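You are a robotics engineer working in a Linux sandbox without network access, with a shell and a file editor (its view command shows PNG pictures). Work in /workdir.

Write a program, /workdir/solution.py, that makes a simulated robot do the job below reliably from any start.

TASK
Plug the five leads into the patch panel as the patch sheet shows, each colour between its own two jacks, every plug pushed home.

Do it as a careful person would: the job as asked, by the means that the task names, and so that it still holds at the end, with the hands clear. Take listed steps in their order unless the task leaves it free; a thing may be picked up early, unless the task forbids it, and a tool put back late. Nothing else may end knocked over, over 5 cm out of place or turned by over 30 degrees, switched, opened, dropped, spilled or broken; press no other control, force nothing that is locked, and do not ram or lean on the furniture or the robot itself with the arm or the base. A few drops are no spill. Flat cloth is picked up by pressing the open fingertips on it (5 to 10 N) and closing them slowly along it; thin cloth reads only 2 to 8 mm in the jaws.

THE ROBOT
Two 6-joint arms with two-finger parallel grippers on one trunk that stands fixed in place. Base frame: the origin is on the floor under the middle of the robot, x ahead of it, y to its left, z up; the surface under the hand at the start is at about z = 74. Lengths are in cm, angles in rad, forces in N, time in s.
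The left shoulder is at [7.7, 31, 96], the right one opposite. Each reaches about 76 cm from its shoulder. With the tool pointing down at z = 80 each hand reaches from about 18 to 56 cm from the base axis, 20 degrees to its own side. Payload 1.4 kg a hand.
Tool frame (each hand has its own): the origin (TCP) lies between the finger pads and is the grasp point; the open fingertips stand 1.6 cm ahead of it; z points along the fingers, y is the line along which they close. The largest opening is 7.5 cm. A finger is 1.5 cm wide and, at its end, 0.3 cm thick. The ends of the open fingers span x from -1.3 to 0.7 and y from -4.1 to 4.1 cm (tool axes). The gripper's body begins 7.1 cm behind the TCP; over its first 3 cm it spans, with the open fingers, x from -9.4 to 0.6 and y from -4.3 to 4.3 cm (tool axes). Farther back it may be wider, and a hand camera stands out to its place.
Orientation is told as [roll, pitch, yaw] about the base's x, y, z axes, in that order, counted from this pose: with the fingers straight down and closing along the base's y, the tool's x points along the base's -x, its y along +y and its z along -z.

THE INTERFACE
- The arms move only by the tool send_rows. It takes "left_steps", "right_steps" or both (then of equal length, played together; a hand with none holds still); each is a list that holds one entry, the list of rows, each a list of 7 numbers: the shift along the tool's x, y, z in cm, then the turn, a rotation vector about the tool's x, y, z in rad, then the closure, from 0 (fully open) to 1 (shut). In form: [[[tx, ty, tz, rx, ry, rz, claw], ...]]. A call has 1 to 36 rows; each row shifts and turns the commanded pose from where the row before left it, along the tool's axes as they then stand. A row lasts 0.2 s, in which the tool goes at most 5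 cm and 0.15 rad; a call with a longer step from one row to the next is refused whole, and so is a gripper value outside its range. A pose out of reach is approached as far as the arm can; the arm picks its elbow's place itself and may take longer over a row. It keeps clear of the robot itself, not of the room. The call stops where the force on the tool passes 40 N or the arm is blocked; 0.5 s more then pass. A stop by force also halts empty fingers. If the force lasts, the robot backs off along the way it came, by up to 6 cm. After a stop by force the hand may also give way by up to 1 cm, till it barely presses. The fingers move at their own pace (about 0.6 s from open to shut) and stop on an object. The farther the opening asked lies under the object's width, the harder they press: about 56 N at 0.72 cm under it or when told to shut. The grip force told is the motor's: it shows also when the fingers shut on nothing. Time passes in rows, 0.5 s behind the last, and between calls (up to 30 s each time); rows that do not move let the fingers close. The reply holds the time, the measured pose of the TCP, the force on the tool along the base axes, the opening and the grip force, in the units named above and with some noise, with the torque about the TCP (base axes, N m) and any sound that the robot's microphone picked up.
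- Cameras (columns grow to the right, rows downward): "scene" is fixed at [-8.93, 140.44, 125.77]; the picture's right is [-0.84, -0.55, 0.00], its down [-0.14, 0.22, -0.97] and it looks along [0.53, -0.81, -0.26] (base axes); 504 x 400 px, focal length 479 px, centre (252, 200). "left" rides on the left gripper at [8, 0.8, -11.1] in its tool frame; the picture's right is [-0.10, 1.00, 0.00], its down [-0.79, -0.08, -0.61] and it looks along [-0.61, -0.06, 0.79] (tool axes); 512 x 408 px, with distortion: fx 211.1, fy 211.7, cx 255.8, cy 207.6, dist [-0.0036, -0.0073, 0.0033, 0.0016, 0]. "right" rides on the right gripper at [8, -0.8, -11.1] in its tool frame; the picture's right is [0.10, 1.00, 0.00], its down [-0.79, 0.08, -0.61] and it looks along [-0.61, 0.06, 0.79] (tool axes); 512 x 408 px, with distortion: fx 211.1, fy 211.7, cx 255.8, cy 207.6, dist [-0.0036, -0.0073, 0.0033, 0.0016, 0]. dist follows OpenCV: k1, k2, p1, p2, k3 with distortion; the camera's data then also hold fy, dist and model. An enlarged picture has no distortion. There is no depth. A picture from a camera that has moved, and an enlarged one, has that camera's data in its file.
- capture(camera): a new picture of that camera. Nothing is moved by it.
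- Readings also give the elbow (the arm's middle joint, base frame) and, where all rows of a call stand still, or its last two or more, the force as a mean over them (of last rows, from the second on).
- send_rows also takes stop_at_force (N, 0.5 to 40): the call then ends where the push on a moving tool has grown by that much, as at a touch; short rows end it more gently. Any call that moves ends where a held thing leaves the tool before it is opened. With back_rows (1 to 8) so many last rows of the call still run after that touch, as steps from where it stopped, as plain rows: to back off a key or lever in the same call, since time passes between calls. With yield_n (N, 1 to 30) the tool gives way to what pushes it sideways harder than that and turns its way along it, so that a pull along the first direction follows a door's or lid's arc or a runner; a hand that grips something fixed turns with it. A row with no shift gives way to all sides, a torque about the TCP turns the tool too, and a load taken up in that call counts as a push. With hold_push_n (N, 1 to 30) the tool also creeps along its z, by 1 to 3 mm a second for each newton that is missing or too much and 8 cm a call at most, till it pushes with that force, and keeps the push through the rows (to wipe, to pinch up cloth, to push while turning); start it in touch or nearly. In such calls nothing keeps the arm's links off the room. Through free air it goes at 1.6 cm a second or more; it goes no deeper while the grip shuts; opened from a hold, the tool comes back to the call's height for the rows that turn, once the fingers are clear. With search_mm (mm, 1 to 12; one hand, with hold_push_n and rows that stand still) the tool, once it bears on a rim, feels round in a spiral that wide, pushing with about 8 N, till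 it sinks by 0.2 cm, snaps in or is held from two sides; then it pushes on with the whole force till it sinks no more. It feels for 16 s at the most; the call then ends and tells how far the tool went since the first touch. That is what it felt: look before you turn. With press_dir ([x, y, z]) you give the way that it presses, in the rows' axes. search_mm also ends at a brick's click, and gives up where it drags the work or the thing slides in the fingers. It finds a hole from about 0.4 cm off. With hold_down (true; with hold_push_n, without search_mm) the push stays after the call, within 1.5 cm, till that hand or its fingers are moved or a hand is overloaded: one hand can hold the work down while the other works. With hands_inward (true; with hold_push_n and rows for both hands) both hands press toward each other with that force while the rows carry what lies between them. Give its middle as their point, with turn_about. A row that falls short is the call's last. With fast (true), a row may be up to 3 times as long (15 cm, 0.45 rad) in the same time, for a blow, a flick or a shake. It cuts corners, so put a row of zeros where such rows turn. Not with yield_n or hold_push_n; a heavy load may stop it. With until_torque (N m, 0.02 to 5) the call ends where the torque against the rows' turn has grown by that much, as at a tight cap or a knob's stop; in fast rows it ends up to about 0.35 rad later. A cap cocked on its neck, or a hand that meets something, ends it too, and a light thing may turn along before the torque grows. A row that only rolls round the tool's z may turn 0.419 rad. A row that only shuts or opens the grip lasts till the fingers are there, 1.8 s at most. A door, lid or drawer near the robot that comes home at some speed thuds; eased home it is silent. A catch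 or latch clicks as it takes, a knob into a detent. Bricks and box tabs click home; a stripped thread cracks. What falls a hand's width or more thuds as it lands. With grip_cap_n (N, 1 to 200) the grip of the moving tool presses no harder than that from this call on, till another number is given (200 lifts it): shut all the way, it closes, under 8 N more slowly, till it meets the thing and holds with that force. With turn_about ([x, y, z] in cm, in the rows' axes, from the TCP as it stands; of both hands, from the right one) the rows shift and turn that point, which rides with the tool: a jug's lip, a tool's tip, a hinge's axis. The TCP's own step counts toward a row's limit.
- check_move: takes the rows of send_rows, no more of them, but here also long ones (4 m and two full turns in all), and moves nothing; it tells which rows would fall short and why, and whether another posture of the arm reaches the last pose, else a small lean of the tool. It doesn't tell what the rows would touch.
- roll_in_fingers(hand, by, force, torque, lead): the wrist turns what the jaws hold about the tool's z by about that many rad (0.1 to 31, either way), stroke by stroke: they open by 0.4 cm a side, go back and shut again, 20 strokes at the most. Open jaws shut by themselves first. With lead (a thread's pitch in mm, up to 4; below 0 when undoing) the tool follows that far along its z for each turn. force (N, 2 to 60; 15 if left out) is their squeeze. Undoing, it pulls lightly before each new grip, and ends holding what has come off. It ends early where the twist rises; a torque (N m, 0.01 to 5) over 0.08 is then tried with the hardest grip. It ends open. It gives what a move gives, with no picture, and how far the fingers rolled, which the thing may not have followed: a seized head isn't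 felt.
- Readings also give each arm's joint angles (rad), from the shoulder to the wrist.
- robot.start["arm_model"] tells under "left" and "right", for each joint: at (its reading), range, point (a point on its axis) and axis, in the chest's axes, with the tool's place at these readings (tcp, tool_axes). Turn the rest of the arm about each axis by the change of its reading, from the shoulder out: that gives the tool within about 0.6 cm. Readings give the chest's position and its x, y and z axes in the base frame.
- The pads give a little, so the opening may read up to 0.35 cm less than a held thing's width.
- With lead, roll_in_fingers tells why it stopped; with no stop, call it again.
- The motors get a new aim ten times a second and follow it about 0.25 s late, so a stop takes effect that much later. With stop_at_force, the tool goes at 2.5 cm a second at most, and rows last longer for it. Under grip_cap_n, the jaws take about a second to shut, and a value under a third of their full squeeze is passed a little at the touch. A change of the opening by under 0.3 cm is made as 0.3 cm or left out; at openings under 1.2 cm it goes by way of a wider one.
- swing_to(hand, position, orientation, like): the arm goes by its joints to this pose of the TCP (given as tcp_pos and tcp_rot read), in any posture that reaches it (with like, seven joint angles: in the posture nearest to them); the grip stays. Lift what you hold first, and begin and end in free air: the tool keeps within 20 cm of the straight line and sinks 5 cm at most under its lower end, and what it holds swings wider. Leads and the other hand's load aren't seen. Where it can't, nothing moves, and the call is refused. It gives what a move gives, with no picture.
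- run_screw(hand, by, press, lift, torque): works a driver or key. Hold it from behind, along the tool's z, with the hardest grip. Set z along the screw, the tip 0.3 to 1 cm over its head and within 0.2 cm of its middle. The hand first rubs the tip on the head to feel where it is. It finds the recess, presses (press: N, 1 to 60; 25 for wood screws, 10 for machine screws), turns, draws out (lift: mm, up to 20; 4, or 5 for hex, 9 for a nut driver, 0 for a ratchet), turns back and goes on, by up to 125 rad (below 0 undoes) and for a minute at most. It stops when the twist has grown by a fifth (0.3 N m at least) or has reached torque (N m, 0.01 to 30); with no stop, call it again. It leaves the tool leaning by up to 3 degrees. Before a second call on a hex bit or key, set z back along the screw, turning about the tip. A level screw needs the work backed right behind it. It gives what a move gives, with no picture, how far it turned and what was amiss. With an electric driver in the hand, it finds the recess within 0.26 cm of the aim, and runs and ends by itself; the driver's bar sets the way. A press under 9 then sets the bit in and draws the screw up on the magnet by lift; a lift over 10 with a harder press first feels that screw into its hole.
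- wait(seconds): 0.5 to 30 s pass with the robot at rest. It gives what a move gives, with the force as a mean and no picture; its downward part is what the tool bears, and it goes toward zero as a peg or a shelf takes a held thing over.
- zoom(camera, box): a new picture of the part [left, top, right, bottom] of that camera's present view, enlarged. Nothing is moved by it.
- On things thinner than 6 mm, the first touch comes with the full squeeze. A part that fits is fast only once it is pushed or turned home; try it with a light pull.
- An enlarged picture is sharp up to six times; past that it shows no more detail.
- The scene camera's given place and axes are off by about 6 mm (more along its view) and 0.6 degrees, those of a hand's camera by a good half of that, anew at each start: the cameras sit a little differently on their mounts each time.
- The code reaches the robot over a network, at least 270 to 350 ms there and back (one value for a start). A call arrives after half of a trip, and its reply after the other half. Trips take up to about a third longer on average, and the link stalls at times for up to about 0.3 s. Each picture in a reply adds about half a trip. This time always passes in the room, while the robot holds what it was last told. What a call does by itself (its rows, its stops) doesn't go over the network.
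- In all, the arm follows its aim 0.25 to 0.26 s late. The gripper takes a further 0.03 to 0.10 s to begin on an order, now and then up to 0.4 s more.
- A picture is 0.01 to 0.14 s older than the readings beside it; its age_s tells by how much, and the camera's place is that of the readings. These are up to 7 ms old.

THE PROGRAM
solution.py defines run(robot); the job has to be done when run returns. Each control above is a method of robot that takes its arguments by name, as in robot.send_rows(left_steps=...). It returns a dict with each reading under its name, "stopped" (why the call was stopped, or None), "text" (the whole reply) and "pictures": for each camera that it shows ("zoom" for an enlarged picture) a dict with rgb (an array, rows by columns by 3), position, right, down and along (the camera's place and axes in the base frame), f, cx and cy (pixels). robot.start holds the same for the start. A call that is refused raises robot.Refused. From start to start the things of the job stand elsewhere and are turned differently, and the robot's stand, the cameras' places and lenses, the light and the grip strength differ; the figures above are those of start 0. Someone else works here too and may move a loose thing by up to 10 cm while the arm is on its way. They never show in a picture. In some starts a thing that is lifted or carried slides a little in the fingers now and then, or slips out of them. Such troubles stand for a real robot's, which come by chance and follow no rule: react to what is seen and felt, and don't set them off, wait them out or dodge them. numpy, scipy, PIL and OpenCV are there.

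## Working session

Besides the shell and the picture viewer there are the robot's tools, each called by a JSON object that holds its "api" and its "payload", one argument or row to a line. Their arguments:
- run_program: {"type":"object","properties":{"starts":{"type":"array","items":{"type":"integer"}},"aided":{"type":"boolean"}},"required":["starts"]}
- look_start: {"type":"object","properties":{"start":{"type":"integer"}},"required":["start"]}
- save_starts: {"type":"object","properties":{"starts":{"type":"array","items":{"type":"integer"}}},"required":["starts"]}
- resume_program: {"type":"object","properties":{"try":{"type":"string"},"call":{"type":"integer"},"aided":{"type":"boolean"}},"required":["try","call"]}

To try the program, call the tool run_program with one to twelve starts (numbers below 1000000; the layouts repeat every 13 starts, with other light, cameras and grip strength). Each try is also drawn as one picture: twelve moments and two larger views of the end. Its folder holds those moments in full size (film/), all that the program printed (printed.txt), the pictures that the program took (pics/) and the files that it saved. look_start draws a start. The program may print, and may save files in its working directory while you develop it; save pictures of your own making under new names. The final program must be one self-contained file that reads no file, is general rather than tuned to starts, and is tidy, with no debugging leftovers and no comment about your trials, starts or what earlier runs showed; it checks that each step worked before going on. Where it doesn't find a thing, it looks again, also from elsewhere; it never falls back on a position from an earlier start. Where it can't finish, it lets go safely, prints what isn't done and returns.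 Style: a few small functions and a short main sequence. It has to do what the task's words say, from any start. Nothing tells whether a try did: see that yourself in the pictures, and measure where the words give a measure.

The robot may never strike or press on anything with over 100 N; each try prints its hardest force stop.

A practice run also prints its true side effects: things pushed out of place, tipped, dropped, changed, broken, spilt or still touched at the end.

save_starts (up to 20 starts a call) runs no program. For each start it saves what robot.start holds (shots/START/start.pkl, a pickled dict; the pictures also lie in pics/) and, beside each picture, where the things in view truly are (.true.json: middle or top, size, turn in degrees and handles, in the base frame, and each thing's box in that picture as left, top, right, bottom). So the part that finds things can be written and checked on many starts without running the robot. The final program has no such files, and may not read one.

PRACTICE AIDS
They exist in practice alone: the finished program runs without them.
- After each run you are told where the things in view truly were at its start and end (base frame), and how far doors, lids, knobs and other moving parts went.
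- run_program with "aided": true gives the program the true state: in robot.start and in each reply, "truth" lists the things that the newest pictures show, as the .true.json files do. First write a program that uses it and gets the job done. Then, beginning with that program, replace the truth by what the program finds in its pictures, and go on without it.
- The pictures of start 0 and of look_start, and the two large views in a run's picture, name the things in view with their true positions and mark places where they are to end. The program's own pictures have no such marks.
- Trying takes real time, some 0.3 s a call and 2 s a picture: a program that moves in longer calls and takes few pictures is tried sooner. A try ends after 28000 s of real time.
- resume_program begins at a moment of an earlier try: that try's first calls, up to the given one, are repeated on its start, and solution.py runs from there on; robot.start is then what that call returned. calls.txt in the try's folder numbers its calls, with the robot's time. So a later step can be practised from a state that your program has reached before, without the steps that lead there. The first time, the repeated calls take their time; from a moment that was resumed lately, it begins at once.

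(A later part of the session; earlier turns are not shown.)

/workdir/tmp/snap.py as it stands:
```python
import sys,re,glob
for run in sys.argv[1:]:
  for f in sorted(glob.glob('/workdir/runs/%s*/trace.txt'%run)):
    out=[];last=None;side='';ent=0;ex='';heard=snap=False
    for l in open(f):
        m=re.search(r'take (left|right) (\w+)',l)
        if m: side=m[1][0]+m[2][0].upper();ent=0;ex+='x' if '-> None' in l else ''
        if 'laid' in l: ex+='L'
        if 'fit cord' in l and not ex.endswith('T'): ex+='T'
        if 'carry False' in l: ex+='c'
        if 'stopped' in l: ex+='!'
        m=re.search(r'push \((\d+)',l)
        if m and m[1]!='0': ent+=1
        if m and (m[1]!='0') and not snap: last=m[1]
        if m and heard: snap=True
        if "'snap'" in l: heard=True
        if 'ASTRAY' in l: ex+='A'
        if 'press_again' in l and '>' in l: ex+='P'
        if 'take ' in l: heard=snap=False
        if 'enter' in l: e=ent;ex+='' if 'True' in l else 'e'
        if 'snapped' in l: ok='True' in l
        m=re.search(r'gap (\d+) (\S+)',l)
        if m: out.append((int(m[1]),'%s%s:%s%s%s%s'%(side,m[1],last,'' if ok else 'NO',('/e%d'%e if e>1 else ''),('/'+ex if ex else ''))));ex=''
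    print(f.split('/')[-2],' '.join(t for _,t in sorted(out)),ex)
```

```bash
cd /workdir && sed -n 1,300p dev/act.py
```

```text
PANEL_BOX = np.array([[-0.7, -24.9, -1], [10.7, 24.9, 11.5]])
SHEET_BOX = np.array([[16.0, -23.0, -1], [40.0, 23.0, 38.0]])
PLUG_BOX = np.array([[-4.0, -0.65, -0.65], [0.0, 0.65, 0.65]])
JACK_VIEWS = [(34, 2, 94, 0, -0.6, 0), (38, 0, 86, 0, -0.75, 0), (38, 14, 88, -0.2, -0.7, -0.5),
              (36, -2, 88, 0.2, -0.7, 0.35), (38, 8, 97, 0.3, -0.4, 0), (36, 2, 97, -0.3, -0.4, 0),
              (33, 20, 96, 0, -0.5, -0.6), (41, 10, 83, 0, -0.7, 0)]
FINGER_VIEWS = [(30, 12, 86, 0, 0, 0), (31, 20, 88, 0, 0, 0), (30, 4, 87, 0, 0, 0.3)]
TABLE_VIEWS = [(35, 6, 94, 0, 0, 0), (38, 32, 94, 0, 0, 0), (46, 38, 92, 0, -0.25, 0),
               (28, 32, 90, 0, 0.15, 0), (29, 6, 90, 0, 0.15, 0), (40, 14, 90, 0, 0, -0.5)]
REST = (26, 46, 100, 0, -0.3, 0)
HOVER, STANDOFF, CARRY, CRUISE = 8.0, 9.0, 84.5, 92.0
EMPTY, GENTLE = 0.06, 0.3
TIP = np.array([COLLAR + SHAFT, 0, 0])
OPENINGS = [2.5, 3.2, 2.0]
LEAST_MATCHES = [0.75, 0.68, 0.6, 0.55]


def hold_on(pitch, yaw=0.0):
    """The tool's pose in the frame of a plug that it holds."""
    axes = tool_axes(0, pitch, yaw)
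    return frame([-0.5, 0, 0] - axes @ GRIP, axes)


PLUGGING_HOLDS = [hold_on(-0.7), hold_on(-0.55)]
ALL_HOLDS = PLUGGING_HOLDS + [hold_on(-0.35), hold_on(-0.05)] + [hold_on(pitch, np.pi) for pitch in (-0.1, -0.4, -0.7)]


def hand_points():
    """Points on the nearly shut hand and its camera, in the tool's frame."""
    backs = np.r_[np.arange(-1.6, 7, 0.6), 8.5, 10, 13, 16]
    fronts = np.interp(backs, [-1.6, 0, 2, 4, 5.6], [-0.6, -1.6, -3.4, -5.8, -9.6])
    sides = np.interp(backs, [-1.6, 0, 2, 4, 5], [1.4, 1.6, 2.3, 3.6, 4.5])
    body = [(x, y, -back) for back, front, side in zip(backs, fronts, sides)
            for x in np.linspace(front, 0.7, 6) for y in (-side, 0, side)]
    return np.array(body + list(product((5.7, 10.3), (-3, 0, 3), (-9, -13.4))))


HAND = hand_points()


class Unfinished(Exception):
    pass


class Job:
    """What is known: the panel's place, the wiring, the state of the jacks, the loose plugs and the grasps tried."""

    def __init__(self, robot):
        self.arms = [Arm(robot, side) for side in HANDS]
        self.panel = panel_frame(48, 5, 0)
        self.wiring, self.filled, self.home = {}, {}, set()
        self.lying, self.grasps, self.caught = {}, [], set()
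        self.least_match = LEAST_MATCHES[0]

    def other(self, arm):
        return self.arms[arm is self.arms[0]]

    def boxes(self, margin=0.0):
        return [PANEL_BOX, SHEET_BOX] + [PLUG_BOX + JACKS[jack] + [[-margin], [margin]] for jack in self.filled]

    def seat(self, jack, roll=0.0):
        """The frame of a plug that is home in this jack."""
        return self.panel @ frame(JACKS[jack] - [COLLAR, 0, 0], turn([roll, 0, 0]))

    def viewpoint(self, arm, spot):
        x, y, z, roll, pitch, yaw = spot
        return tool_pose([x, self.panel[1, 3] + arm.sign * y, z, arm.sign * roll, pitch, arm.sign * yaw])

    def allows(self, arm, *poses):
        """Whether the arm reaches these poses with its hand clear of the table, the panel and the robot."""
        for pose in poses:
            points = apply(pose, HAND)
            local = apply(np.linalg.inv(self.panel), points)
            if points[:, 2].min() < TABLE - 0.5 or (points[:, 0] < 13.5).any():
                return False
            if any(((local > low) & (local < high)).all(1).any() for low, high in self.boxes()):
                return False
        return all(arm.solve(pose)[1] for pose in poses)

    def tried(self, plug, arm=None, hold=None):
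        """How often a plug has been reached for at this place, in all or with this arm and hold."""
        return sum(distance(p, plug) < 1.5 and (arm is None or a is arm and h is hold) for p, a, h in self.grasps)

    def undone(self):
        return [colour for colour in COLOURS if colour not in self.wiring or not self.home.issuperset(self.wiring[colour])]


def distance(a, b):
    return np.linalg.norm(a[:3, 3] - b[:3, 3])


def raised(pose, by):
    return frame(UP * by) @ pose


def drawn(seat, by):
    return seat @ frame([-by, 0, 0])


def rest(arm):
    x, y, z, *angles = REST
    goal = tool_pose([x, arm.sign * y, z, *angles])
    if distance(arm.pose(), goal) > 3:
        arm.move(raised(arm.pose(), max(CRUISE - arm.pose()[2, 3], 0)), goal)


def travel(job, arm, goal, opening=7.5):
    """Take the empty hand over everything to this pose, with the other arm out of the way."""
    rest(job.other(arm))
    arm.opening, ends = opening, [arm.pose(), goal]
    far = np.linalg.norm(ends[0][:2, 3] - goal[:2, 3]) > 9
    return arm.move(*[raised(end, CRUISE - end[2, 3]) for end in ends if far and end[2, 3] < CRUISE - 1], goal)


def collect_jacks(job, arm, sightings):
    """Add this arm's sightings of the jacks. The pattern repeats, so the first two have to show both its ends."""
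    count = 0
    for index, spot in enumerate(JACK_VIEWS * 2):
        if index >= len(JACK_VIEWS) and count >= 6:
            break
        arm.move(job.viewpoint(arm, spot))
        view = arm.look()
        jacks, pixels = sight_jacks(view, job.panel, 3 if count >= 2 else np.inf)
        if len(jacks) >= (6 if count >= 2 else len(JACKS) - 1):
            sightings.append((view, jacks, pixels))
            count += 1
            if count <= 2:
                job.panel = calibrate(job.arms, sightings, job.panel)
    if count < 4:
        raise Unfinished("the panel's jacks were not found")


def collect_fingertips(job, arm, sightings):
    """Add a sighting of this arm's fingertips over the table, whose tint also gives the camera's colour cast."""
    for spot in FINGER_VIEWS:
        arm.move(job.viewpoint(arm, spot))
        view = arm.look(apply(arm.pose(), OPEN_TIPS), 20)
        arm.grey, pixels = np.median(view.rgb[:len(view.rgb) // 2].reshape(-1, 3), 0), sight_fingertips(view)
        if pixels is not None:
            sightings.append((view, None, pixels))
            return


def learn_geometry(job):
    """Find the panel and calibrate both arms on its jacks and on their own fingertips."""
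    sightings = []
    for arm in job.arms:
        rest(job.other(arm))
        collect_jacks(job, arm, sightings)
        collect_fingertips(job, arm, sightings)
        job.panel = calibrate(job.arms, sightings, job.panel)


def read_sheet(job):
    plane = job.panel @ frame([30, 0, 23])
    for spot, arm in product([(36, 0, 103, 0, -1.35, 0), (32, 6, 106, 0, -1.3, -0.1)], job.arms[::-1]):
        travel(job, arm, job.viewpoint(arm, spot))
        view = arm.look(apply(plane, [[0, -24, 12], [0, 24, -2]]), 5)
        for least in (0.8, 0.75, 0.7, 0.65, 0.6):
            job.wiring = wiring_in(view, plane, least) or {}
            if job.wiring:
                return
    raise Unfinished("the patch sheet could not be read")


def plugs_in_view(job, view, colour):
    """The loose plugs of this colour in a wide picture that an enlarged one confirms."""
    found, boxes = [], job.boxes(0.4)
    loose = 2 - list(job.filled.values()).count(colour)
    for guess in spot_plugs(view, colour, job.panel, boxes)[:5]:
        if sum(quality > 0.8 for _, quality in found) < loose and all(distance(guess, other) > 1.3 for other, _ in found):
            plug, quality = fit_either_way(view.arm.look(guess[:3, 3], 28), colour, guess)
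            fresh = job.tried(plug) < 6 and all(distance(plug, other) > 1.3 for other, _ in found)
            if fresh and quality > job.least_match and in_sight(view, plug[None, :3, 3], job.panel, boxes)[0]:
                found.append((plug, quality))
    return [plug for plug, _ in sorted(found, key=lambda fit: -fit[1])[:loose]]


def table_views(job, colour=None):
    """Arms and poses to look at the table from, those that face where this colour was last seen first."""
    views = [(arm, job.viewpoint(arm, spot)) for arm in job.arms[::-1] for spot in TABLE_VIEWS]
    if colour not in job.lying:
        return views[:3] + views[6:9] + views[9:] + views[3:6]
    last = np.mean([plug[:2, 3] for plug in job.lying[colour]], 0)
    return sorted(views, key=lambda view: np.linalg.norm((apply(view[1], [-2, 0, 18])[:2] - last) * [1, 0.6]))


def survey(job):
    """Look over the table till a plug of each colour has been seen; the colours from the middle outward."""
    for arm, pose in table_views(job):
        missing = [colour for colour in COLOURS if colour not in job.lying]
        if missing:
            travel(job, arm, pose)
            view = arm.look()
            found = {colour: plugs_in_view(job, view, colour) for colour in missing}
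            job.lying.update({colour: plugs for colour, plugs in found.items() if plugs})
    away = {colour: np.mean([abs(plug[1, 3] - job.panel[1, 3]) for plug in plugs]) for colour, plugs in job.lying.items()}
    return sorted(COLOURS, key=lambda colour: away.get(colour, np.inf))


def level(plug):
    """Where to grip a plug: as it lies, but with the fingertips no deeper than the table."""
    x, y, z = plug[:3, 3]
    return plug_frame(x, y, max(z, TABLE + RADIUS + 0.03), yaw_of(plug))


def can_take(job, arm, plug, hold):
    pose = level(plug) @ hold
    return job.tried(plug, arm, hold) < 2 and job.allows(arm, pose, raised(pose, HOVER), drawn(level(plug), -0.7) @ hold)


def roll_for(job, arm, hold, jack):
    """The least roll about the plug's axis with which the arm can push it into this jack, or None."""
    for roll in sorted(np.arange(-0.6, 0.65, 0.15), key=abs):
        seat = job.seat(jack, roll)
        if job.allows(arm, seat @ hold, drawn(seat, 3) @ hold, drawn(seat, STANDOFF) @ hold):
            if arm.solve(drawn(seat, -5) @ hold)[1]:
                return roll


def ways_in(job, jacks):
    """Each (arm, hold, jack, roll) by which a plug can be put into one of these jacks."""
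    ways = [(arm, hold, jack, roll_for(job, arm, hold, jack)) for hold, arm, jack in product(PLUGGING_HOLDS, job.arms, jacks)]
    return [way for way in ways if way[3] is not None]


def direct_plans(job, plugs, ways):
    """Each (plug, way) that takes a plug straight from where it lies to a jack, the easiest first."""
    def cost(plan):
        plug, (arm, hold, jack, roll) = plan
        stretch = max(0.9 - arm.solve(level(plug) @ hold)[0][2], 0)
        awkward = 15 * abs(roll) + 8 * (hold is not PLUGGING_HOLDS[0]) + 20 * stretch + 15 * job.tried(plug, arm, hold)
        return distance(plug, job.seat(jack)) + awkward + 2 * min(plug[0, 3], 32)

    return sorted([(plug, way) for plug, way in product(plugs, ways) if can_take(job, way[0], plug, way[1])], key=cost)


def good_places(job, colour, ways):
    """Places from which a plug can go straight to a jack, each with a cost for crowding and for lack of leeway."""
    takers = {arm: hold for arm, hold, _, _ in ways[::-1]}
    partners = [job.seat(jack) for jack in job.filled if job.filled[jack] == colour]
    clutter = [drawn(job.seat(jack), by) for jack in job.filled for by in (8, 16)]
    clutter += [drawn(other, by) for c in job.lying if c != colour for other in job.lying[c] for by in (0, 7, 14)]
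    places = []
    for x, y in product((-19, -15, -11), range(-36, 37, 4)):
        fan = [job.panel @ plug_frame(x, y, RADIUS + 0.1, yaw) for yaw in np.arange(-2.1, 2.2, 0.3)]
        usable = [any(can_take(job, arm, place, hold) for arm, hold in takers.items()) for place in fan]
        crowd = sum(8 * np.exp(-np.sum((fan[0][:2, 3] - other[:2, 3]) ** 2) / 40) for other in clutter)
        for i in range(3, len(fan) - 3):
            if all(usable[i - 1:i + 2]) and all(distance(drawn(fan[i], 5), partner) < 32 for partner in partners):
                places.append((crowd + 10 * usable[i - 3:i + 4].count(False), fan[i]))
    return places


def best_place(job, arm, hold, plug, places):
    """The cost of the best of these places that the arm can bring the plug to, and that place."""
    costs = [cost + 0.5 * distance(place, plug) + 6 * abs(wrap(yaw_of(place) - yaw_of(plug))) for cost, place in places]
    return next(((costs[i], places[i][1]) for i in np.argsort(costs) if can_take(job, arm, places[i][1], hold)), (np.inf, None))


def holds_plug(arm):
    return 1.15 < arm.width < 1.6


def let_go(arm):
    arm.grip(2.3)
    arm.move(raised(arm.pose(), 3), raised(arm.pose(), 8), step=2)


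def take(job, arm, colour, thing, hold, cord=False, opening=None):
    """Grip a plug or a stretch of cord, guided by the hand's camera; the hold as it came out, or None."""
    opening = opening or OPENINGS[job.tried(thing) % len(OPENINGS)]
    job.grasps.append((thing, arm, hold))
    if not travel(job, arm, raised(level(thing) @ hold, HOVER), 4.5):
        return None
    for heights, least in (((5.5, 4), 0.55), ((3.5, 2.4, 1.2, -0.3 * cord), 0.4)):
        seen, quality = (fit_cord if cord else fit_closely)(arm.look(thing[:3, 3], 45), colour, thing)
        if quality < least:
            return None
        thing, arm.opening = seen if quality > 0.55 else thing, opening
        for height in heights:
            arm.step_to(raised(level(thing) @ hold, height), GENTLE if height < 1 else 1.5)
    arm.grip(0)
    if EMPTY < arm.width < 0.7 if cord else holds_plug(arm):
        return frame((np.linalg.inv(thing) @ arm.pose())[:3, 3] * [1, 0, 1], hold[:3, :3])
    let_go(arm)


def route_to(job, start, goal, height):
    """Poses a short way apart that lead from start round the front of the panel to goal, at this height."""
    corners = [start, raised(start, max(height - 2 - start[2, 3], 0))]
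    local = np.linalg.inv(job.panel) @ raised(start, height - start[2, 3])
    if local[0, 3] > -9 and abs(local[1, 3]) > 24:
        local[:2, 3] = -11, np.clip(local[1, 3], -32, 32)
        corners.append(job.panel @ local)
    elif np.linalg.norm(start[:2, 3] - goal[:2, 3]) > 15:
        corners[1] = raised(start, max(height - start[2, 3], 0))
    spots = [spot_of(pose) for pose in corners + [raised(goal, max(height - goal[2, 3], 2)), goal]]
```

```bash
cd /workdir && sed -n 301,570p dev/act.py; echo ------; cat dev/dbg.py
```

```text
    return [tool_pose(spot) for a, b in zip(spots, spots[1:])
            for spot in np.linspace(a, b, int(np.linalg.norm((b - a)[:3]) / 6) + 2)[1:]]


def carry(job, arm, colour, goal, dangle=0.0):
    """Bring the hand with its lead to this pose; False if it lost the lead or a caught cord held it back."""
    width = arm.width
    for pose in route_to(job, arm.pose(), goal, CARRY + dangle):
        arm.move(pose, step=2.5)
        if arm.width < width / 3:
            return False
        if arm.reply["stopped"] or np.linalg.norm((arm.command - arm.read)[:3, 3] * [1, 1, 0.5]) > 2.5:
            arm.send([arm.read])
            job.caught.add(colour)
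            return False
    return distance(arm.pose(), goal) < 3


def lay_down(job, arm, colour, held, places, dangle=0.0):
    """Lay the plug at the first of these places that it can be brought to."""
    for place in places:
        if place is not None and arm.width > EMPTY and carry(job, arm, colour, raised(place @ held, 2), dangle):
            break
    plug = arm.pose() @ np.linalg.inv(held)
    lowered = raised(arm.pose(), TABLE + RADIUS + 0.3 - plug[2, 3])
    if arm.width > EMPTY and (job.allows(arm, lowered) or distance(lowered, arm.pose()) < 3):
        arm.step_to(lowered, GENTLE)
    job.lying[colour] = [plug]
    let_go(arm)


def relocate(job, colour, handles, ways):
    """Move a plug to where it can go straight to a jack; False if no hand can take any of the handles.

    A handle is the plug itself or a stretch of its cord, with its distance from the plug.
    """
    grasps = [(arm, hold, thing, behind) for (thing, behind), arm, hold in product(handles, job.arms, ALL_HOLDS)
              if can_take(job, arm, thing, hold)]
    places, plans = good_places(job, colour, ways) if grasps else [], []
    for arm, hold, thing, behind in grasps:
        cost, place = best_place(job, arm, drawn(np.eye(4), behind) @ hold, drawn(thing, -behind), places)
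        if place is not None:
            plans.append((cost + 3 * behind + 15 * job.tried(thing, arm, hold), place, arm, hold, thing, behind))
    if plans:
        _, place, arm, hold, thing, behind = min(plans, key=lambda plan: plan[0])
        held = take(job, arm, colour, thing, hold, cord=behind > 0)
        if held is not None:
            job.caught.discard(colour)
            lay_down(job, arm, colour, drawn(np.eye(4), behind) @ held, [place, drawn(level(thing), -behind)], behind)
    return bool(plans)


def held_in(view, colour, held):
    """The hold as this picture from the holding hand shows it; the plug may have slid or swung in the fingers."""
    guess = view.tool @ np.linalg.inv(held)
    near = fit_plug(view, colour, guess, [0.25, 0.15, 0.25, 0.01, 0.06], flanks=False)
    far = max((fit_plug(view, colour, guess @ plug_frame(0, 0, 0, 0, rise), [0.7, 0.15, 0.4, 0.02, 0.1], flanks=False)
               for rise in (0, 0.2)), key=lambda fit: fit[1])
    plug, quality = far if far[1] > near[1] + 0.06 else near
    return np.linalg.inv(plug) @ view.tool if quality > 0.55 else held


def aim(arm, colour, seat, held):
    """The seat and the hold as a picture from close before the jack shows them."""
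    ring = drawn(seat, -COLLAR)
    view = arm.look([apply(arm.pose(), GRIP), ring[:3, 3]], 29)
    shift, quality = ring_shift(view, ring, hole=True)
    return seat @ frame(shift * (quality > 0.6)), held_in(view, colour, held)


def offset(arm, seat, held):
    """Where the held plug is, from its seat."""
    return (np.linalg.inv(seat) @ arm.pose() @ np.linalg.inv(held))[:3, 3]


def push(arm, seat, held, slack, force, twist=0.0, spiral=0.0):
    """Push the held plug along the jack's axis; twisting keeps its shaft from wedging, a spiral feels for the hole."""
    depth, poses = min(offset(arm, seat, held)[0] + 0.3, 0), []
    for share in np.linspace(0, 1, 25 if twist or spiral else 2):
        aside = spiral * np.sin(0.5 * np.pi * share) * np.array([0, np.cos(6 * np.pi * share), np.sin(6 * np.pi * share)])
        plug = frame(aside + [depth, 0, 0], turn([twist * np.cos(4.5 * np.pi * share), 0, 0]))
        poses.append(arm.leaning(seat @ plug @ held, force * seat[:3, 0]) @ slack)
    return arm.send(poses + poses[-1:])


def fit_to_push(arm, seat, held):
    """Whether the fingers have the plug's body well between them and will stay clear of the panel and the table."""
    ahead, _, above = apply(held, GRIP)
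    return holds_plug(arm) and ahead < 0.85 and above < 0.9 and apply(seat @ held, HAND)[:, 2].min() > TABLE


def back_out(arm, seat, held):
    arm.move(drawn(seat, 4.5) @ held, drawn(seat, STANDOFF) @ held, step=1.5)


def enter(arm, colour, seat, held, aim_from):
    """Bring the plug's tip into the jack; the seat, the hold and the slack of the command if it went in, else None."""
    for _ in range(2):
        arm.move(drawn(seat, aim_from + 2) @ held)
        for out in (aim_from + 1, aim_from):
            arm.step_to(raised(drawn(seat, out), -0.3) @ held)
        before, (aimed, held) = held, aim(arm, colour, seat, held)
        if np.linalg.norm(apply(before @ np.linalg.inv(held), TIP) - TIP) < 0.9:
            break
    if not fit_to_push(arm, aimed, held):
        return None
    for out in (aim_from - 0.9, 5.3, 4.6, 4.0, 3.5):
        arm.step_to(drawn(aimed, out) @ held)
    line = aimed, held, np.linalg.inv(arm.read) @ arm.command
    if np.linalg.norm(offset(arm, aimed, held)[1:]) > 0.8:
        return None
    for out in (2.9, 2.3):
        arm.step_to(drawn(aimed, out) @ held)
    for force, twist, spiral in [(4, 0, 0), (6, 0.1, 0), (4, 0, 0.8), (8, 0.1, 0), (11, 0.1, 0)]:
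        if holds_plug(arm) and push(arm, *line, force, twist, spiral) and offset(arm, aimed, held)[0] > -1.9:
            return line
    push(arm, *line, 0)
    back_out(arm, seat, held)


def drive_home(arm, seat, held, slack):
    """Push harder and harder till the jack snaps, and once more to seat the plug; False if it slid off the jack."""
    for force in (10, 14, 18, 21, 24, 28):
        snapped = "snap" in arm.heard
        if not push(arm, seat, held, slack, min(force, 24) if snapped else force, twist=0.12):
            slack = np.eye(4)
        depth, *aside = offset(arm, seat, held)
        astray = "snap" not in arm.heard and (depth > 2 or np.hypot(*aside) > 1.3)
        if snapped or astray or not holds_plug(arm):
            break
    push(arm, seat, held, slack, 0)
    return not astray


def insert(job, arm, colour, jack, seat, held):
    """Put the held plug into the jack before it, push it home and let go; False if it found no way in."""
    arm.heard = ""
    lines = (enter(arm, colour, seat, held, aim_from) for aim_from in (7, 8.5, 6.5) if holds_plug(arm))
    line = next(filter(None, lines), None)
    if line is None:
        return False
    if not drive_home(arm, *line):
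        back_out(arm, seat, held)
        return False
    let_go(arm)
    job.filled[jack] = colour
    make_sure(job, jack, "snap" in arm.heard, arm)
    return True


def plug_in(job, colour, plugs, ways):
    """Take one of these plugs straight to a jack; False if there is no way to try that."""
    plans = direct_plans(job, plugs, ways)
    if not plans:
        return False
    plug, (arm, hold, jack, roll) = plans[0]
    seat, held = job.seat(jack, roll), take(job, arm, colour, plug, hold)
    if held is None:
        return True
    if not carry(job, arm, colour, drawn(seat, STANDOFF) @ held):
        lay_down(job, arm, colour, held, [level(plug)])
    elif not insert(job, arm, colour, jack, seat, held):
        _, place = best_place(job, arm, hold, drawn(seat, STANDOFF), good_places(job, colour, ways))
        lay_down(job, arm, colour, held, [place, level(plug)])
    return True


def gap_at(job, jack, first):
    """How far the plug in this jack stands from home, looked at from several sides if need be; see gap_in."""
    seat = job.seat(jack)
    for arm, aside in product(sorted(job.arms, key=lambda arm: arm is not first), (0, 4, -4)):
        pose = seat @ frame([-3, aside, 9]) @ PLUGGING_HOLDS[0]
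        if job.allows(arm, pose):
            travel(job, arm, pose, 4.5)
            gap = gap_in(arm.look(seat[:3, 3], 35), job.filled[jack], seat)
            if gap is not None:
                return gap


def press_again(job, jack, gap, attempt):
    """Grip the plug that stands out of this jack anew and push it home; whether it snapped."""
    colour, seat, hold = job.filled.pop(jack), job.seat(jack), PLUGGING_HOLDS[0]
    arms = [arm for arm in job.arms if job.allows(arm, drawn(seat, gap) @ hold) and arm.solve(drawn(seat, -5) @ hold)[1]]
    job.filled[jack] = colour
    if not arms:
        return False
    arm = arms[attempt % len(arms)]
    held, arm.heard = take(job, arm, colour, drawn(seat, gap), hold, opening=2.2), ""
    if held is not None:
        drive_home(arm, seat, held, np.eye(4))
        let_go(arm)
    return "snap" in arm.heard


def make_sure(job, jack, snapped, arm):
    """See that the plug in this jack is home, and press it again if not; note the jack as empty if it is gone."""
    job.home.discard(jack)
    for attempt in range(4):
        gap = gap_at(job, jack, arm)
        if gap == np.inf:
            del job.filled[jack]
            return
        if snapped and (gap is None or gap < 0.5) or attempt and gap is not None and gap < 0.25:
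            job.home.add(jack)
            return
        snapped = attempt < 3 and press_again(job, jack, 1.0 if gap is None else gap, attempt)


def advance(job, view, colour, plugs, ways):
    """Plug in one of the plugs in this picture, or else move it to a better place; False if nothing can be tried."""
    job.lying[colour] = plugs
    free = [plug for plug in plugs if colour not in job.caught and job.tried(plug) < 3 and not crossed(view, colour, plug, 1)]
    return (plug_in(job, colour, free, ways)
            or relocate(job, colour, [(plug, 0) for plug in free], ways)
            or relocate(job, colour, [handle for plug in plugs for handle in free_cord(view, colour, plug)], ways)
            or plug_in(job, colour, plugs, ways)
            or relocate(job, colour, [(plug, 0) for plug in plugs], ways))


def seek(job, colour, ways):
    """Look from one place after another till there is a loose plug of this colour to work on; whether there was."""
    for arm, pose in table_views(job, colour):
        travel(job, arm, pose)
        view = arm.look()
        plugs = plugs_in_view(job, view, colour)
        if plugs and advance(job, view, colour, plugs, ways):
            return True
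    return False


def connect(job, colour):
    """Plug in whichever ends of this lead are still loose."""
    for _ in range(12):
        jacks = [jack for jack in job.wiring[colour] if jack not in job.filled]
        if not jacks:
            job.lying.pop(colour, None)
        if not jacks or not seek(job, colour, ways_in(job, jacks)):
            return


def inspect(job):
    """Look at every filled jack once more, since work on one lead can pull at another."""
    for jack in sorted(job.filled, key=lambda jack: JACKS[jack, 1]):
        make_sure(job, jack, jack in job.home, job.arms[int(job.seat(jack)[1, 3] < 0)])


def run(robot):
    job = Job(robot)
    try:
        learn_geometry(job)
        read_sheet(job)
        order = survey(job)
        for least_match in LEAST_MATCHES:
            job.least_match = least_match
            for colour in order:
                connect(job, colour)
            inspect(job)
            if not job.undone():
                break
    except (Unfinished, robot.Refused) as reason:
        print("Stopped:", reason)
    for arm in job.arms:
        if arm.opening == 0:
            let_go(arm)
        rest(arm)
    for colour in job.undone():
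        print(f"Not done: the {colour} lead is not plugged in at both ends.")
------


# ---- development hooks ----
import pickle, traceback, time
np.set_printoptions(precision=2, suppress=True, linewidth=200)
LOG=[];OUT=[];CTX=['start'];NOW=[0];JOB=[None]
def say(*a): OUT.append('%5.0f '%NOW[0]+' '.join(str(x) for x in a))
def fmt(v):
    if isinstance(v,np.ndarray) and v.shape==(4,4):
        if abs(v[2,2])>.5 and v[2,2]>0: return '<%.1f %.1f %.1f y%.0f r%.0f>'%(*v[:3,3],np.degrees(yaw_of(v)),np.degrees(np.arcsin(v[2,0])))
        return 'T'+str(spot_of(v))
    if isinstance(v,(list,tuple)): return '('+', '.join(fmt(x) for x in v)+')'
    if isinstance(v,Arm): return v.side
    if isinstance(v,(Job,View)): return ''
    if isinstance(v,(float,np.floating)): return '%.2f'%v
    return str(v)
_look=Arm.look
def _l(self,*a,**k):
    v=_look(self,*a,**k)
    LOG.append(dict(tag=CTX[-1],t=NOW[0],jpg=cv2.imencode('.png',v.rgb)[1],f=v.f,centre=v.centre,pose=v.pose,tool=v.tool,side=self.side,grey=self.grey,panel=JOB[0].panel,filled=dict(JOB[0].filled),wide=not a));v.n=len(LOG)-1
    return v
Arm.look=_l
_send=Arm.send
def _s(self,poses,*o):
    ok=_send(self,poses,*o);r=self.reply;NOW[0]=r['time_s']
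    odd={k:v for k,v in r.items() if k in('stopped','heard') and v or 'reach' in k}
    if odd or not ok: say('   !',self.side,CTX[-1],odd if odd else r['text'][-300:],spot_of(self.pose()))
    return ok
Arm.send=_s
def hook(name,show=None,quiet=False):
    f=globals()[name]
    def g(*a,**k):
        CTX.append(name)
        if not quiet and not show: say('>',name,fmt(a))
        r=f(*a,**k);CTX.pop()
        if show: show(r,*a,**k)
        elif not quiet: say('<',name,fmt(r))
        return r
    globals()[name]=g
def _mark(r,view,colour,guess,tag):
    d=np.linalg.inv(guess)@r[0];say('     '+tag,colour,'#%d'%view.n,fmt(r[0]),'q%.2f'%r[1],'d',d[:3,3],turn_of(d[:3,:3]));LOG[view.n].update(fit=r[0],guess=guess,colour=colour,q=r[1])
hook('fit_plug',lambda r,view,colour,guess,*a,**k:_mark(r,view,colour,guess,'fit aim') if CTX[-1]=='aim' else 0)
hook('fit_closely',lambda r,view,colour,guess:_mark(r,view,colour,guess,'fit take'))
def _either(r,view,colour,guess):
    if 'spot_plugs' not in CTX: say('     verify',colour,'#%d'%view.n,fmt(r[0]),'q%.2f'%r[1]);LOG[view.n].update(fit=r[0],guess=guess,colour=colour,q=r[1])
hook('fit_either_way',_either)
hook('spot_plugs',lambda r,view,colour,*a:say('    wide #%d'%view.n,view.arm.side,colour,len(r),view.tool[:3,3]))
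hook('ring_shift',lambda r,view,jack,hole:(say('     ring #%d'%view.n,r[0],'q%.2f'%r[1]) if hole else 0,LOG[view.n].update(jack=jack,shift=r[0])))
ST={}
def _state(arm,seat,held):
    d=np.linalg.inv(seat)@arm.pose()@np.linalg.inv(held);return '%s %s'%(d[:3,3],np.degrees(turn_of(d[:3,:3])).round(1))
hook('push',lambda r,arm,seat,held,slack,*a,**k:say('     push',a,r,_state(arm,seat,held),arm.reply[arm.side+'_force'],arm.width,'dev %.1f'%np.linalg.norm(arm.command[:3,3]-arm.read[:3,3])))
_step=Arm.step_to;STEPS=[]
def _st(self,pose,*a):
    r=_step(self,pose,*a)
    if CTX[-1] in('enter','take'): STEPS.append('%.2f,%.2f,%.2f'%tuple(self.pose()[:3,3]-pose[:3,3]))
    return r
Arm.step_to=_st
def _steps(): say('     steps',' | '.join(STEPS));STEPS.clear()
hook('aim',quiet=True)
hook('take',lambda r,job,arm,colour,plug,hold,**k:(_steps(),say('   take',arm.side,colour,fmt(plug),'pitch,yaw',spot_of(hold)[4:],'->',None if r is None else r[:3,3]-hold[:3,3],arm.width)))
DEV=[]
_move=Arm.move
def _mv(self,*a,**k):
    r=_move(self,*a,**k)
    if CTX[-1]=='carry': DEV.append('%.1f'%np.linalg.norm((self.command-self.read)[:3,3]*[1,1,.5]))
    return r
Arm.move=_mv
hook('carry',lambda r,job,arm,colour,goal,*a:(say('   carry',r,fmt(goal),arm.width,'dev',' '.join(DEV)),DEV.clear()))
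hook('fit_cord',lambda r,view,colour,guess,*a:0 if a else _mark(r,view,colour,guess,'fit cord'))
hook('crossed',lambda r,view,colour,pose,w:say('  crossed #%d'%view.n,colour,fmt(pose)) if r and w==1 else 0)
hook('free_cord',lambda r,view,colour,plug:say('  free_cord #%d'%view.n,colour,fmt(r)))
hook('enter',lambda r,*a:(_steps(),say('   enter',r is not None)))
hook('drive_home',lambda r,arm,*a:say('   snapped','snap' in arm.heard,'' if r else 'ASTRAY'))
hook('gap_in',lambda r,view,colour,seat:(LOG[view.n].update(colour=colour,fit=drawn(seat,r if r is not None and r<9 else 0)),say('     seen #%d'%view.n,colour,fmt(r))))
hook('gap_at',lambda r,job,jack,arm:say('   final' if 'inspect' in CTX else '   gap',jack,fmt(r)))
hook('direct_plans',lambda r,job,plugs,ways:say('  plans',len(r),'of ways',' '.join('%s%.2f:%d:%.2f'%(a.side[0],-spot_of(h)[4],j,ro) for a,h,j,ro in ways),'->',(r[0][1][0].side,int(r[0][1][2]),round(float(r[0][1][3]),2)) if r else None))
hook('lay_down',lambda r,job,arm,colour,held,places,*a:say('   laid',fmt(places),fmt(job.lying[colour])))
hook('inspect',quiet=True);hook('press_again')
hook('learn_geometry',lambda r,job:[say('cal',np.degrees(a.error[:6]),a.error[6:9],np.degrees(a.error[9:12]),a.error[12:],job.panel[:2,3],a.grey) for a in job.arms])
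hook('read_sheet',lambda r,job:say('wiring',{c:[int(j) for j in v] for c,v in job.wiring.items()}))
hook('connect');hook('survey');hook('seek',quiet=True);hook('plugs_in_view',quiet=True)
_init=Job.__init__
def _i(self,robot): _init(self,robot);JOB[0]=self;self.start=robot.start
Job.__init__=_i
_run=run
def run(robot):
    try: _run(robot)
    except Exception: say(traceback.format_exc());print(traceback.format_exc()[-600:])
    finally:
        open('trace.txt','w').write('\n'.join(OUT)+'\n');pickle.dump(LOG,open('log.pkl','wb'));j=JOB[0]
        st=dict(j.start,pictures={k:dict(p,rgb=np.zeros(p['rgb'].shape,np.uint8)) for k,p in j.start['pictures'].items()})
        pickle.dump(dict(start=st,err=[a.error for a in j.arms],grey=[a.grey for a in j.arms],panel=j.panel,wiring=j.wiring),open('state.pkl','wb'))
    print('home',len(JOB[0].home))
```

{"api": "run_program", "payload": {
  "starts": [29,34,35,36]
}}

```text
start 29: the program ran to its end; ended at 956 s after 533 calls; force stops 0; side effects: none; picture: runs/028_start29/film.png
truly, at the start (base frame, cm): red patch lead middle [44.6, -32.0, 74.3]; red jack plug middle [59.0, -31.4, 74.7], turned -97.0 degrees; red jack plug middle [58.4, -36.1, 74.7], turned -97.0 degrees; yellow patch lead middle [38.0, -49.7, 73.8]; yellow jack plug middle [49.7, -41.6, 74.7], turned -63.0 degrees; yellow jack plug middle [51.8, -45.9, 74.7], turned -64.0 degrees; green patch lead middle [35.3, 46.4, 74.3]; green jack plug middle [49.1, 50.3, 74.7], turned -83.0 degrees; green jack plug middle [49.6, 45.5, 74.7], turned -83.0 degrees; blue patch lead middle [29.9, 29.3, 74.3]; blue jack plug middle [43.3, 34.6, 74.7], turned -78.0 degrees; blue jack plug middle [44.3, 29.9, 74.7], turned -78.0 degrees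; white patch lead middle [41.0, -6.8, 74.3]; white jack plug middle [35.5, 6.5, 74.7], turned 13.0 degrees; white jack plug middle [40.1, 7.6, 74.7], turned 13.0 degrees
truly, at the end (base frame, cm): red patch lead middle [34.2, 10.7, 77.1]; red jack plug middle [47.1, 5.7, 77.8], turned -90.0 degrees; red jack plug middle [47.1, 16.2, 81.2], turned -90.0 degrees; yellow patch lead middle [34.0, 17.8, 78.3]; yellow jack plug middle [47.1, 12.7, 77.8], turned -90.0 degrees; yellow jack plug middle [47.1, 23.2, 81.2], turned -90.0 degrees; green patch lead middle [35.2, 10.7, 77.2]; green jack plug middle [47.1, 2.2, 81.2], turned -90.0 degrees; green jack plug middle [47.1, 19.7, 77.8], turned -90.0 degrees; blue patch lead middle [33.6, -11.3, 76.9]; blue jack plug middle [47.1, -11.8, 81.2], turned -90.0 degrees; blue jack plug middle [47.1, -8.3, 77.8], turned -90.0 degrees; white patch lead middle [34.5, 4.7, 76.4]; white jack plug middle [47.1, -1.3, 77.8], turned -90.0 degrees; white jack plug middle [47.1, 9.2, 81.2], turned -90.0 degrees
home 10

start 34: the program ran to its end; ended at 998 s after 531 calls; force stops 0; side effects: none; picture: runs/028_start34/film.png
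truly, at the start (base frame, cm): red patch lead middle [27.1, -9.7, 74.4]; red jack plug middle [39.9, -16.2, 74.7], turned -126.0 degrees; red jack plug middle [36.8, -20.3, 74.7], turned -126.0 degrees; yellow patch lead middle [43.2, -37.4, 74.3]; yellow jack plug middle [57.2, -40.7, 74.7], turned -113.0 degrees; yellow jack plug middle [55.3, -45.2, 74.7], turned -113.0 degrees; green patch lead middle [48.6, 41.3, 74.3]; green jack plug middle [58.4, 51.9, 74.7], turned -55.0 degrees; green jack plug middle [61.3, 48.1, 74.7], turned -53.0 degrees; blue patch lead middle [39.8, 41.3, 74.6]; blue jack plug middle [53.7, 38.3, 74.7], turned -111.0 degrees; blue jack plug middle [52.7, 34.6, 74.7], turned -113.0 degrees; white patch lead middle [31.7, 0.2, 74.7]; white jack plug middle [37.3, 13.0, 74.7], turned 162.0 degrees; white jack plug middle [39.4, 11.8, 74.9], turned 139.0 degrees
truly, at the end (base frame, cm): red patch lead middle [34.8, 8.8, 77.2]; red jack plug middle [47.1, 5.7, 77.8], turned -90.0 degrees; red jack plug middle [47.1, 16.2, 81.2], turned -90.0 degrees; yellow patch lead middle [33.3, 18.0, 77.6]; yellow jack plug middle [47.1, 23.2, 81.2], turned -90.0 degrees; yellow jack plug middle [47.1, 12.7, 77.8], turned -90.0 degrees; green patch lead middle [35.1, 10.9, 77.3]; green jack plug middle [47.1, 2.2, 81.2], turned -90.0 degrees; green jack plug middle [47.1, 19.7, 77.8], turned -90.0 degrees; blue patch lead middle [33.7, -11.4, 76.9]; blue jack plug middle [47.1, -11.8, 81.2], turned -90.0 degrees; blue jack plug middle [47.1, -8.3, 77.8], turned -90.0 degrees; white patch lead middle [33.9, 6.2, 77.1]; white jack plug middle [47.1, -1.3, 77.8], turned 89.0 degrees; white jack plug middle [47.1, 9.2, 81.2], turned 90.0 degrees
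home 10

start 35: the program ran to its end; ended at 1134 s after 613 calls; force stops 0; side effects: none; picture: runs/028_start35/film.png
truly, at the start (base frame, cm): red patch lead middle [43.9, -22.7, 74.3]; red jack plug middle [56.2, -30.2, 74.7], turned -112.0 degrees; yellow patch lead middle [30.3, -36.7, 74.3]; yellow jack plug middle [44.6, -37.7, 74.7], turned -103.0 degrees; yellow jack plug middle [43.5, -42.3, 74.7], turned -103.0 degrees; green patch lead middle [29.1, 46.5, 74.3]; green jack plug middle [43.5, 46.2, 74.7], turned -100.0 degrees; green jack plug middle [42.7, 41.5, 74.7], turned -100.0 degrees; blue patch lead middle [28.1, 33.9, 74.3]; blue jack plug middle [42.5, 34.5, 74.7], turned -98.0 degrees; blue jack plug middle [41.9, 29.7, 74.7], turned -98.0 degrees; white patch lead middle [30.4, 10.4, 74.3]; white jack plug middle [24.5, 23.5, 74.7], turned 15.0 degrees; white jack plug middle [29.1, 24.8, 74.7], turned 15.0 degrees
truly, at the end (base frame, cm): red patch lead middle [36.3, 14.3, 76.3]; red jack plug middle [47.1, 16.2, 81.2], turned -90.0 degrees; red jack plug middle [47.1, 5.7, 77.8], turned -90.0 degrees; yellow patch lead middle [34.2, 18.3, 77.1]; yellow jack plug middle [47.1, 12.7, 77.8], turned -90.0 degrees; yellow jack plug middle [47.1, 23.2, 81.2], turned -90.0 degrees; green patch lead middle [35.3, 10.5, 77.0]; green jack plug middle [47.1, 2.2, 81.2], turned -90.0 degrees; green jack plug middle [47.1, 19.7, 77.8], turned -90.0 degrees; blue patch lead middle [33.9, -9.9, 76.6]; blue jack plug middle [47.1, -11.8, 81.2], turned -90.0 degrees; blue jack plug middle [47.1, -8.3, 77.8], turned -90.0 degrees; white patch lead middle [42.7, -0.3, 76.1]; white jack plug middle [47.1, 9.2, 81.2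], turned -90.0 degrees; white jack plug middle [47.1, -1.3, 77.8], turned -91.0 degrees
home 10

start 36: the program ran to its end; ended at 1156 s after 605 calls; force stops 0; side effects: none; picture: runs/028_start36/film.png
truly, at the start (base frame, cm): red patch lead middle [45.0, -33.1, 74.3]; red jack plug middle [58.9, -29.6, 74.7], turned -85.0 degrees; red jack plug middle [59.3, -34.4, 74.7], turned -85.0 degrees; yellow patch lead middle [37.8, -45.5, 74.3]; yellow jack plug middle [48.9, -36.4, 74.8], turned -60.0 degrees; yellow jack plug middle [51.3, -40.7, 74.7], turned -61.0 degrees; green patch lead middle [44.5, 50.4, 74.3]; green jack plug middle [58.9, 49.6, 74.7], turned -103.0 degrees; green jack plug middle [57.8, 44.9, 74.7], turned -103.0 degrees; blue patch lead middle [26.3, 28.4, 74.3]; blue jack plug middle [38.6, 35.8, 74.7], turned -69.0 degrees; blue jack plug middle [40.4, 31.4, 74.7], turned -69.0 degrees; white patch lead middle [31.3, -9.5, 74.3]; white jack plug middle [29.1, 4.7, 74.7], turned -1.0 degrees; white jack plug middle [33.9, 4.6, 74.7], turned -1.0 degrees
truly, at the end (base frame, cm): red patch lead middle [34.1, 10.7, 77.0]; red jack plug middle [47.1, 5.7, 77.8], turned -90.0 degrees; red jack plug middle [47.1, 16.2, 81.2], turned -90.0 degrees; yellow patch lead middle [34.1, 17.9, 78.0]; yellow jack plug middle [47.1, 12.7, 77.8], turned -90.0 degrees; yellow jack plug middle [47.1, 23.2, 81.2], turned -91.0 degrees; green patch lead middle [35.2, 10.7, 77.2]; green jack plug middle [47.1, 2.2, 81.2], turned -90.0 degrees; green jack plug middle [47.1, 19.7, 77.8], turned -90.0 degrees; blue patch lead middle [33.6, -11.1, 76.9]; blue jack plug middle [47.1, -11.8, 81.2], turned -90.0 degrees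; blue jack plug middle [47.1, -8.3, 77.8], turned -90.0 degrees; white patch lead middle [34.5, 4.8, 76.4]; white jack plug middle [47.1, -1.3, 77.8], turned -90.0 degrees; white jack plug middle [47.1, 9.2, 81.2], turned -90.0 degrees
home 10
```

```bash
cd /workdir && python3 tmp/snap.py 028 && ls runs | tail -8
```

```text
028_start29 lY0:10/e2 lR1:14/e2 rW2:14 lG3:14 lB5:14 lG6:10/e2 rY7:14/e4 rR8:14/e2 lW9:14/e2 lB10:14 
028_start34 rY0:14/e2 lR1:14/e2 lW2:14 lG3:14 lB5:14 lG6:18/e4 lY7:14 lR8:14/e2 rW9:14 lB10:18 
028_start35 lY0:18/e2 lR1:14/xTL rW2:18 lG3:14 lB5:14 lG6:14/e2 rY7:14/e11/ee rR8:14/e2 rW9:14 lB10:14 
028_start36 lY0:18/cLTL lR1:14 rW2:14 lG3:18 lB5:18 lG6:18/e5 rY7:14/e7/e rR8:10/e2 rW9:14 lB10:18 
027_start30
027_start31
027_start32
027_start33
028_start29
028_start34
028_start35
028_start36
```

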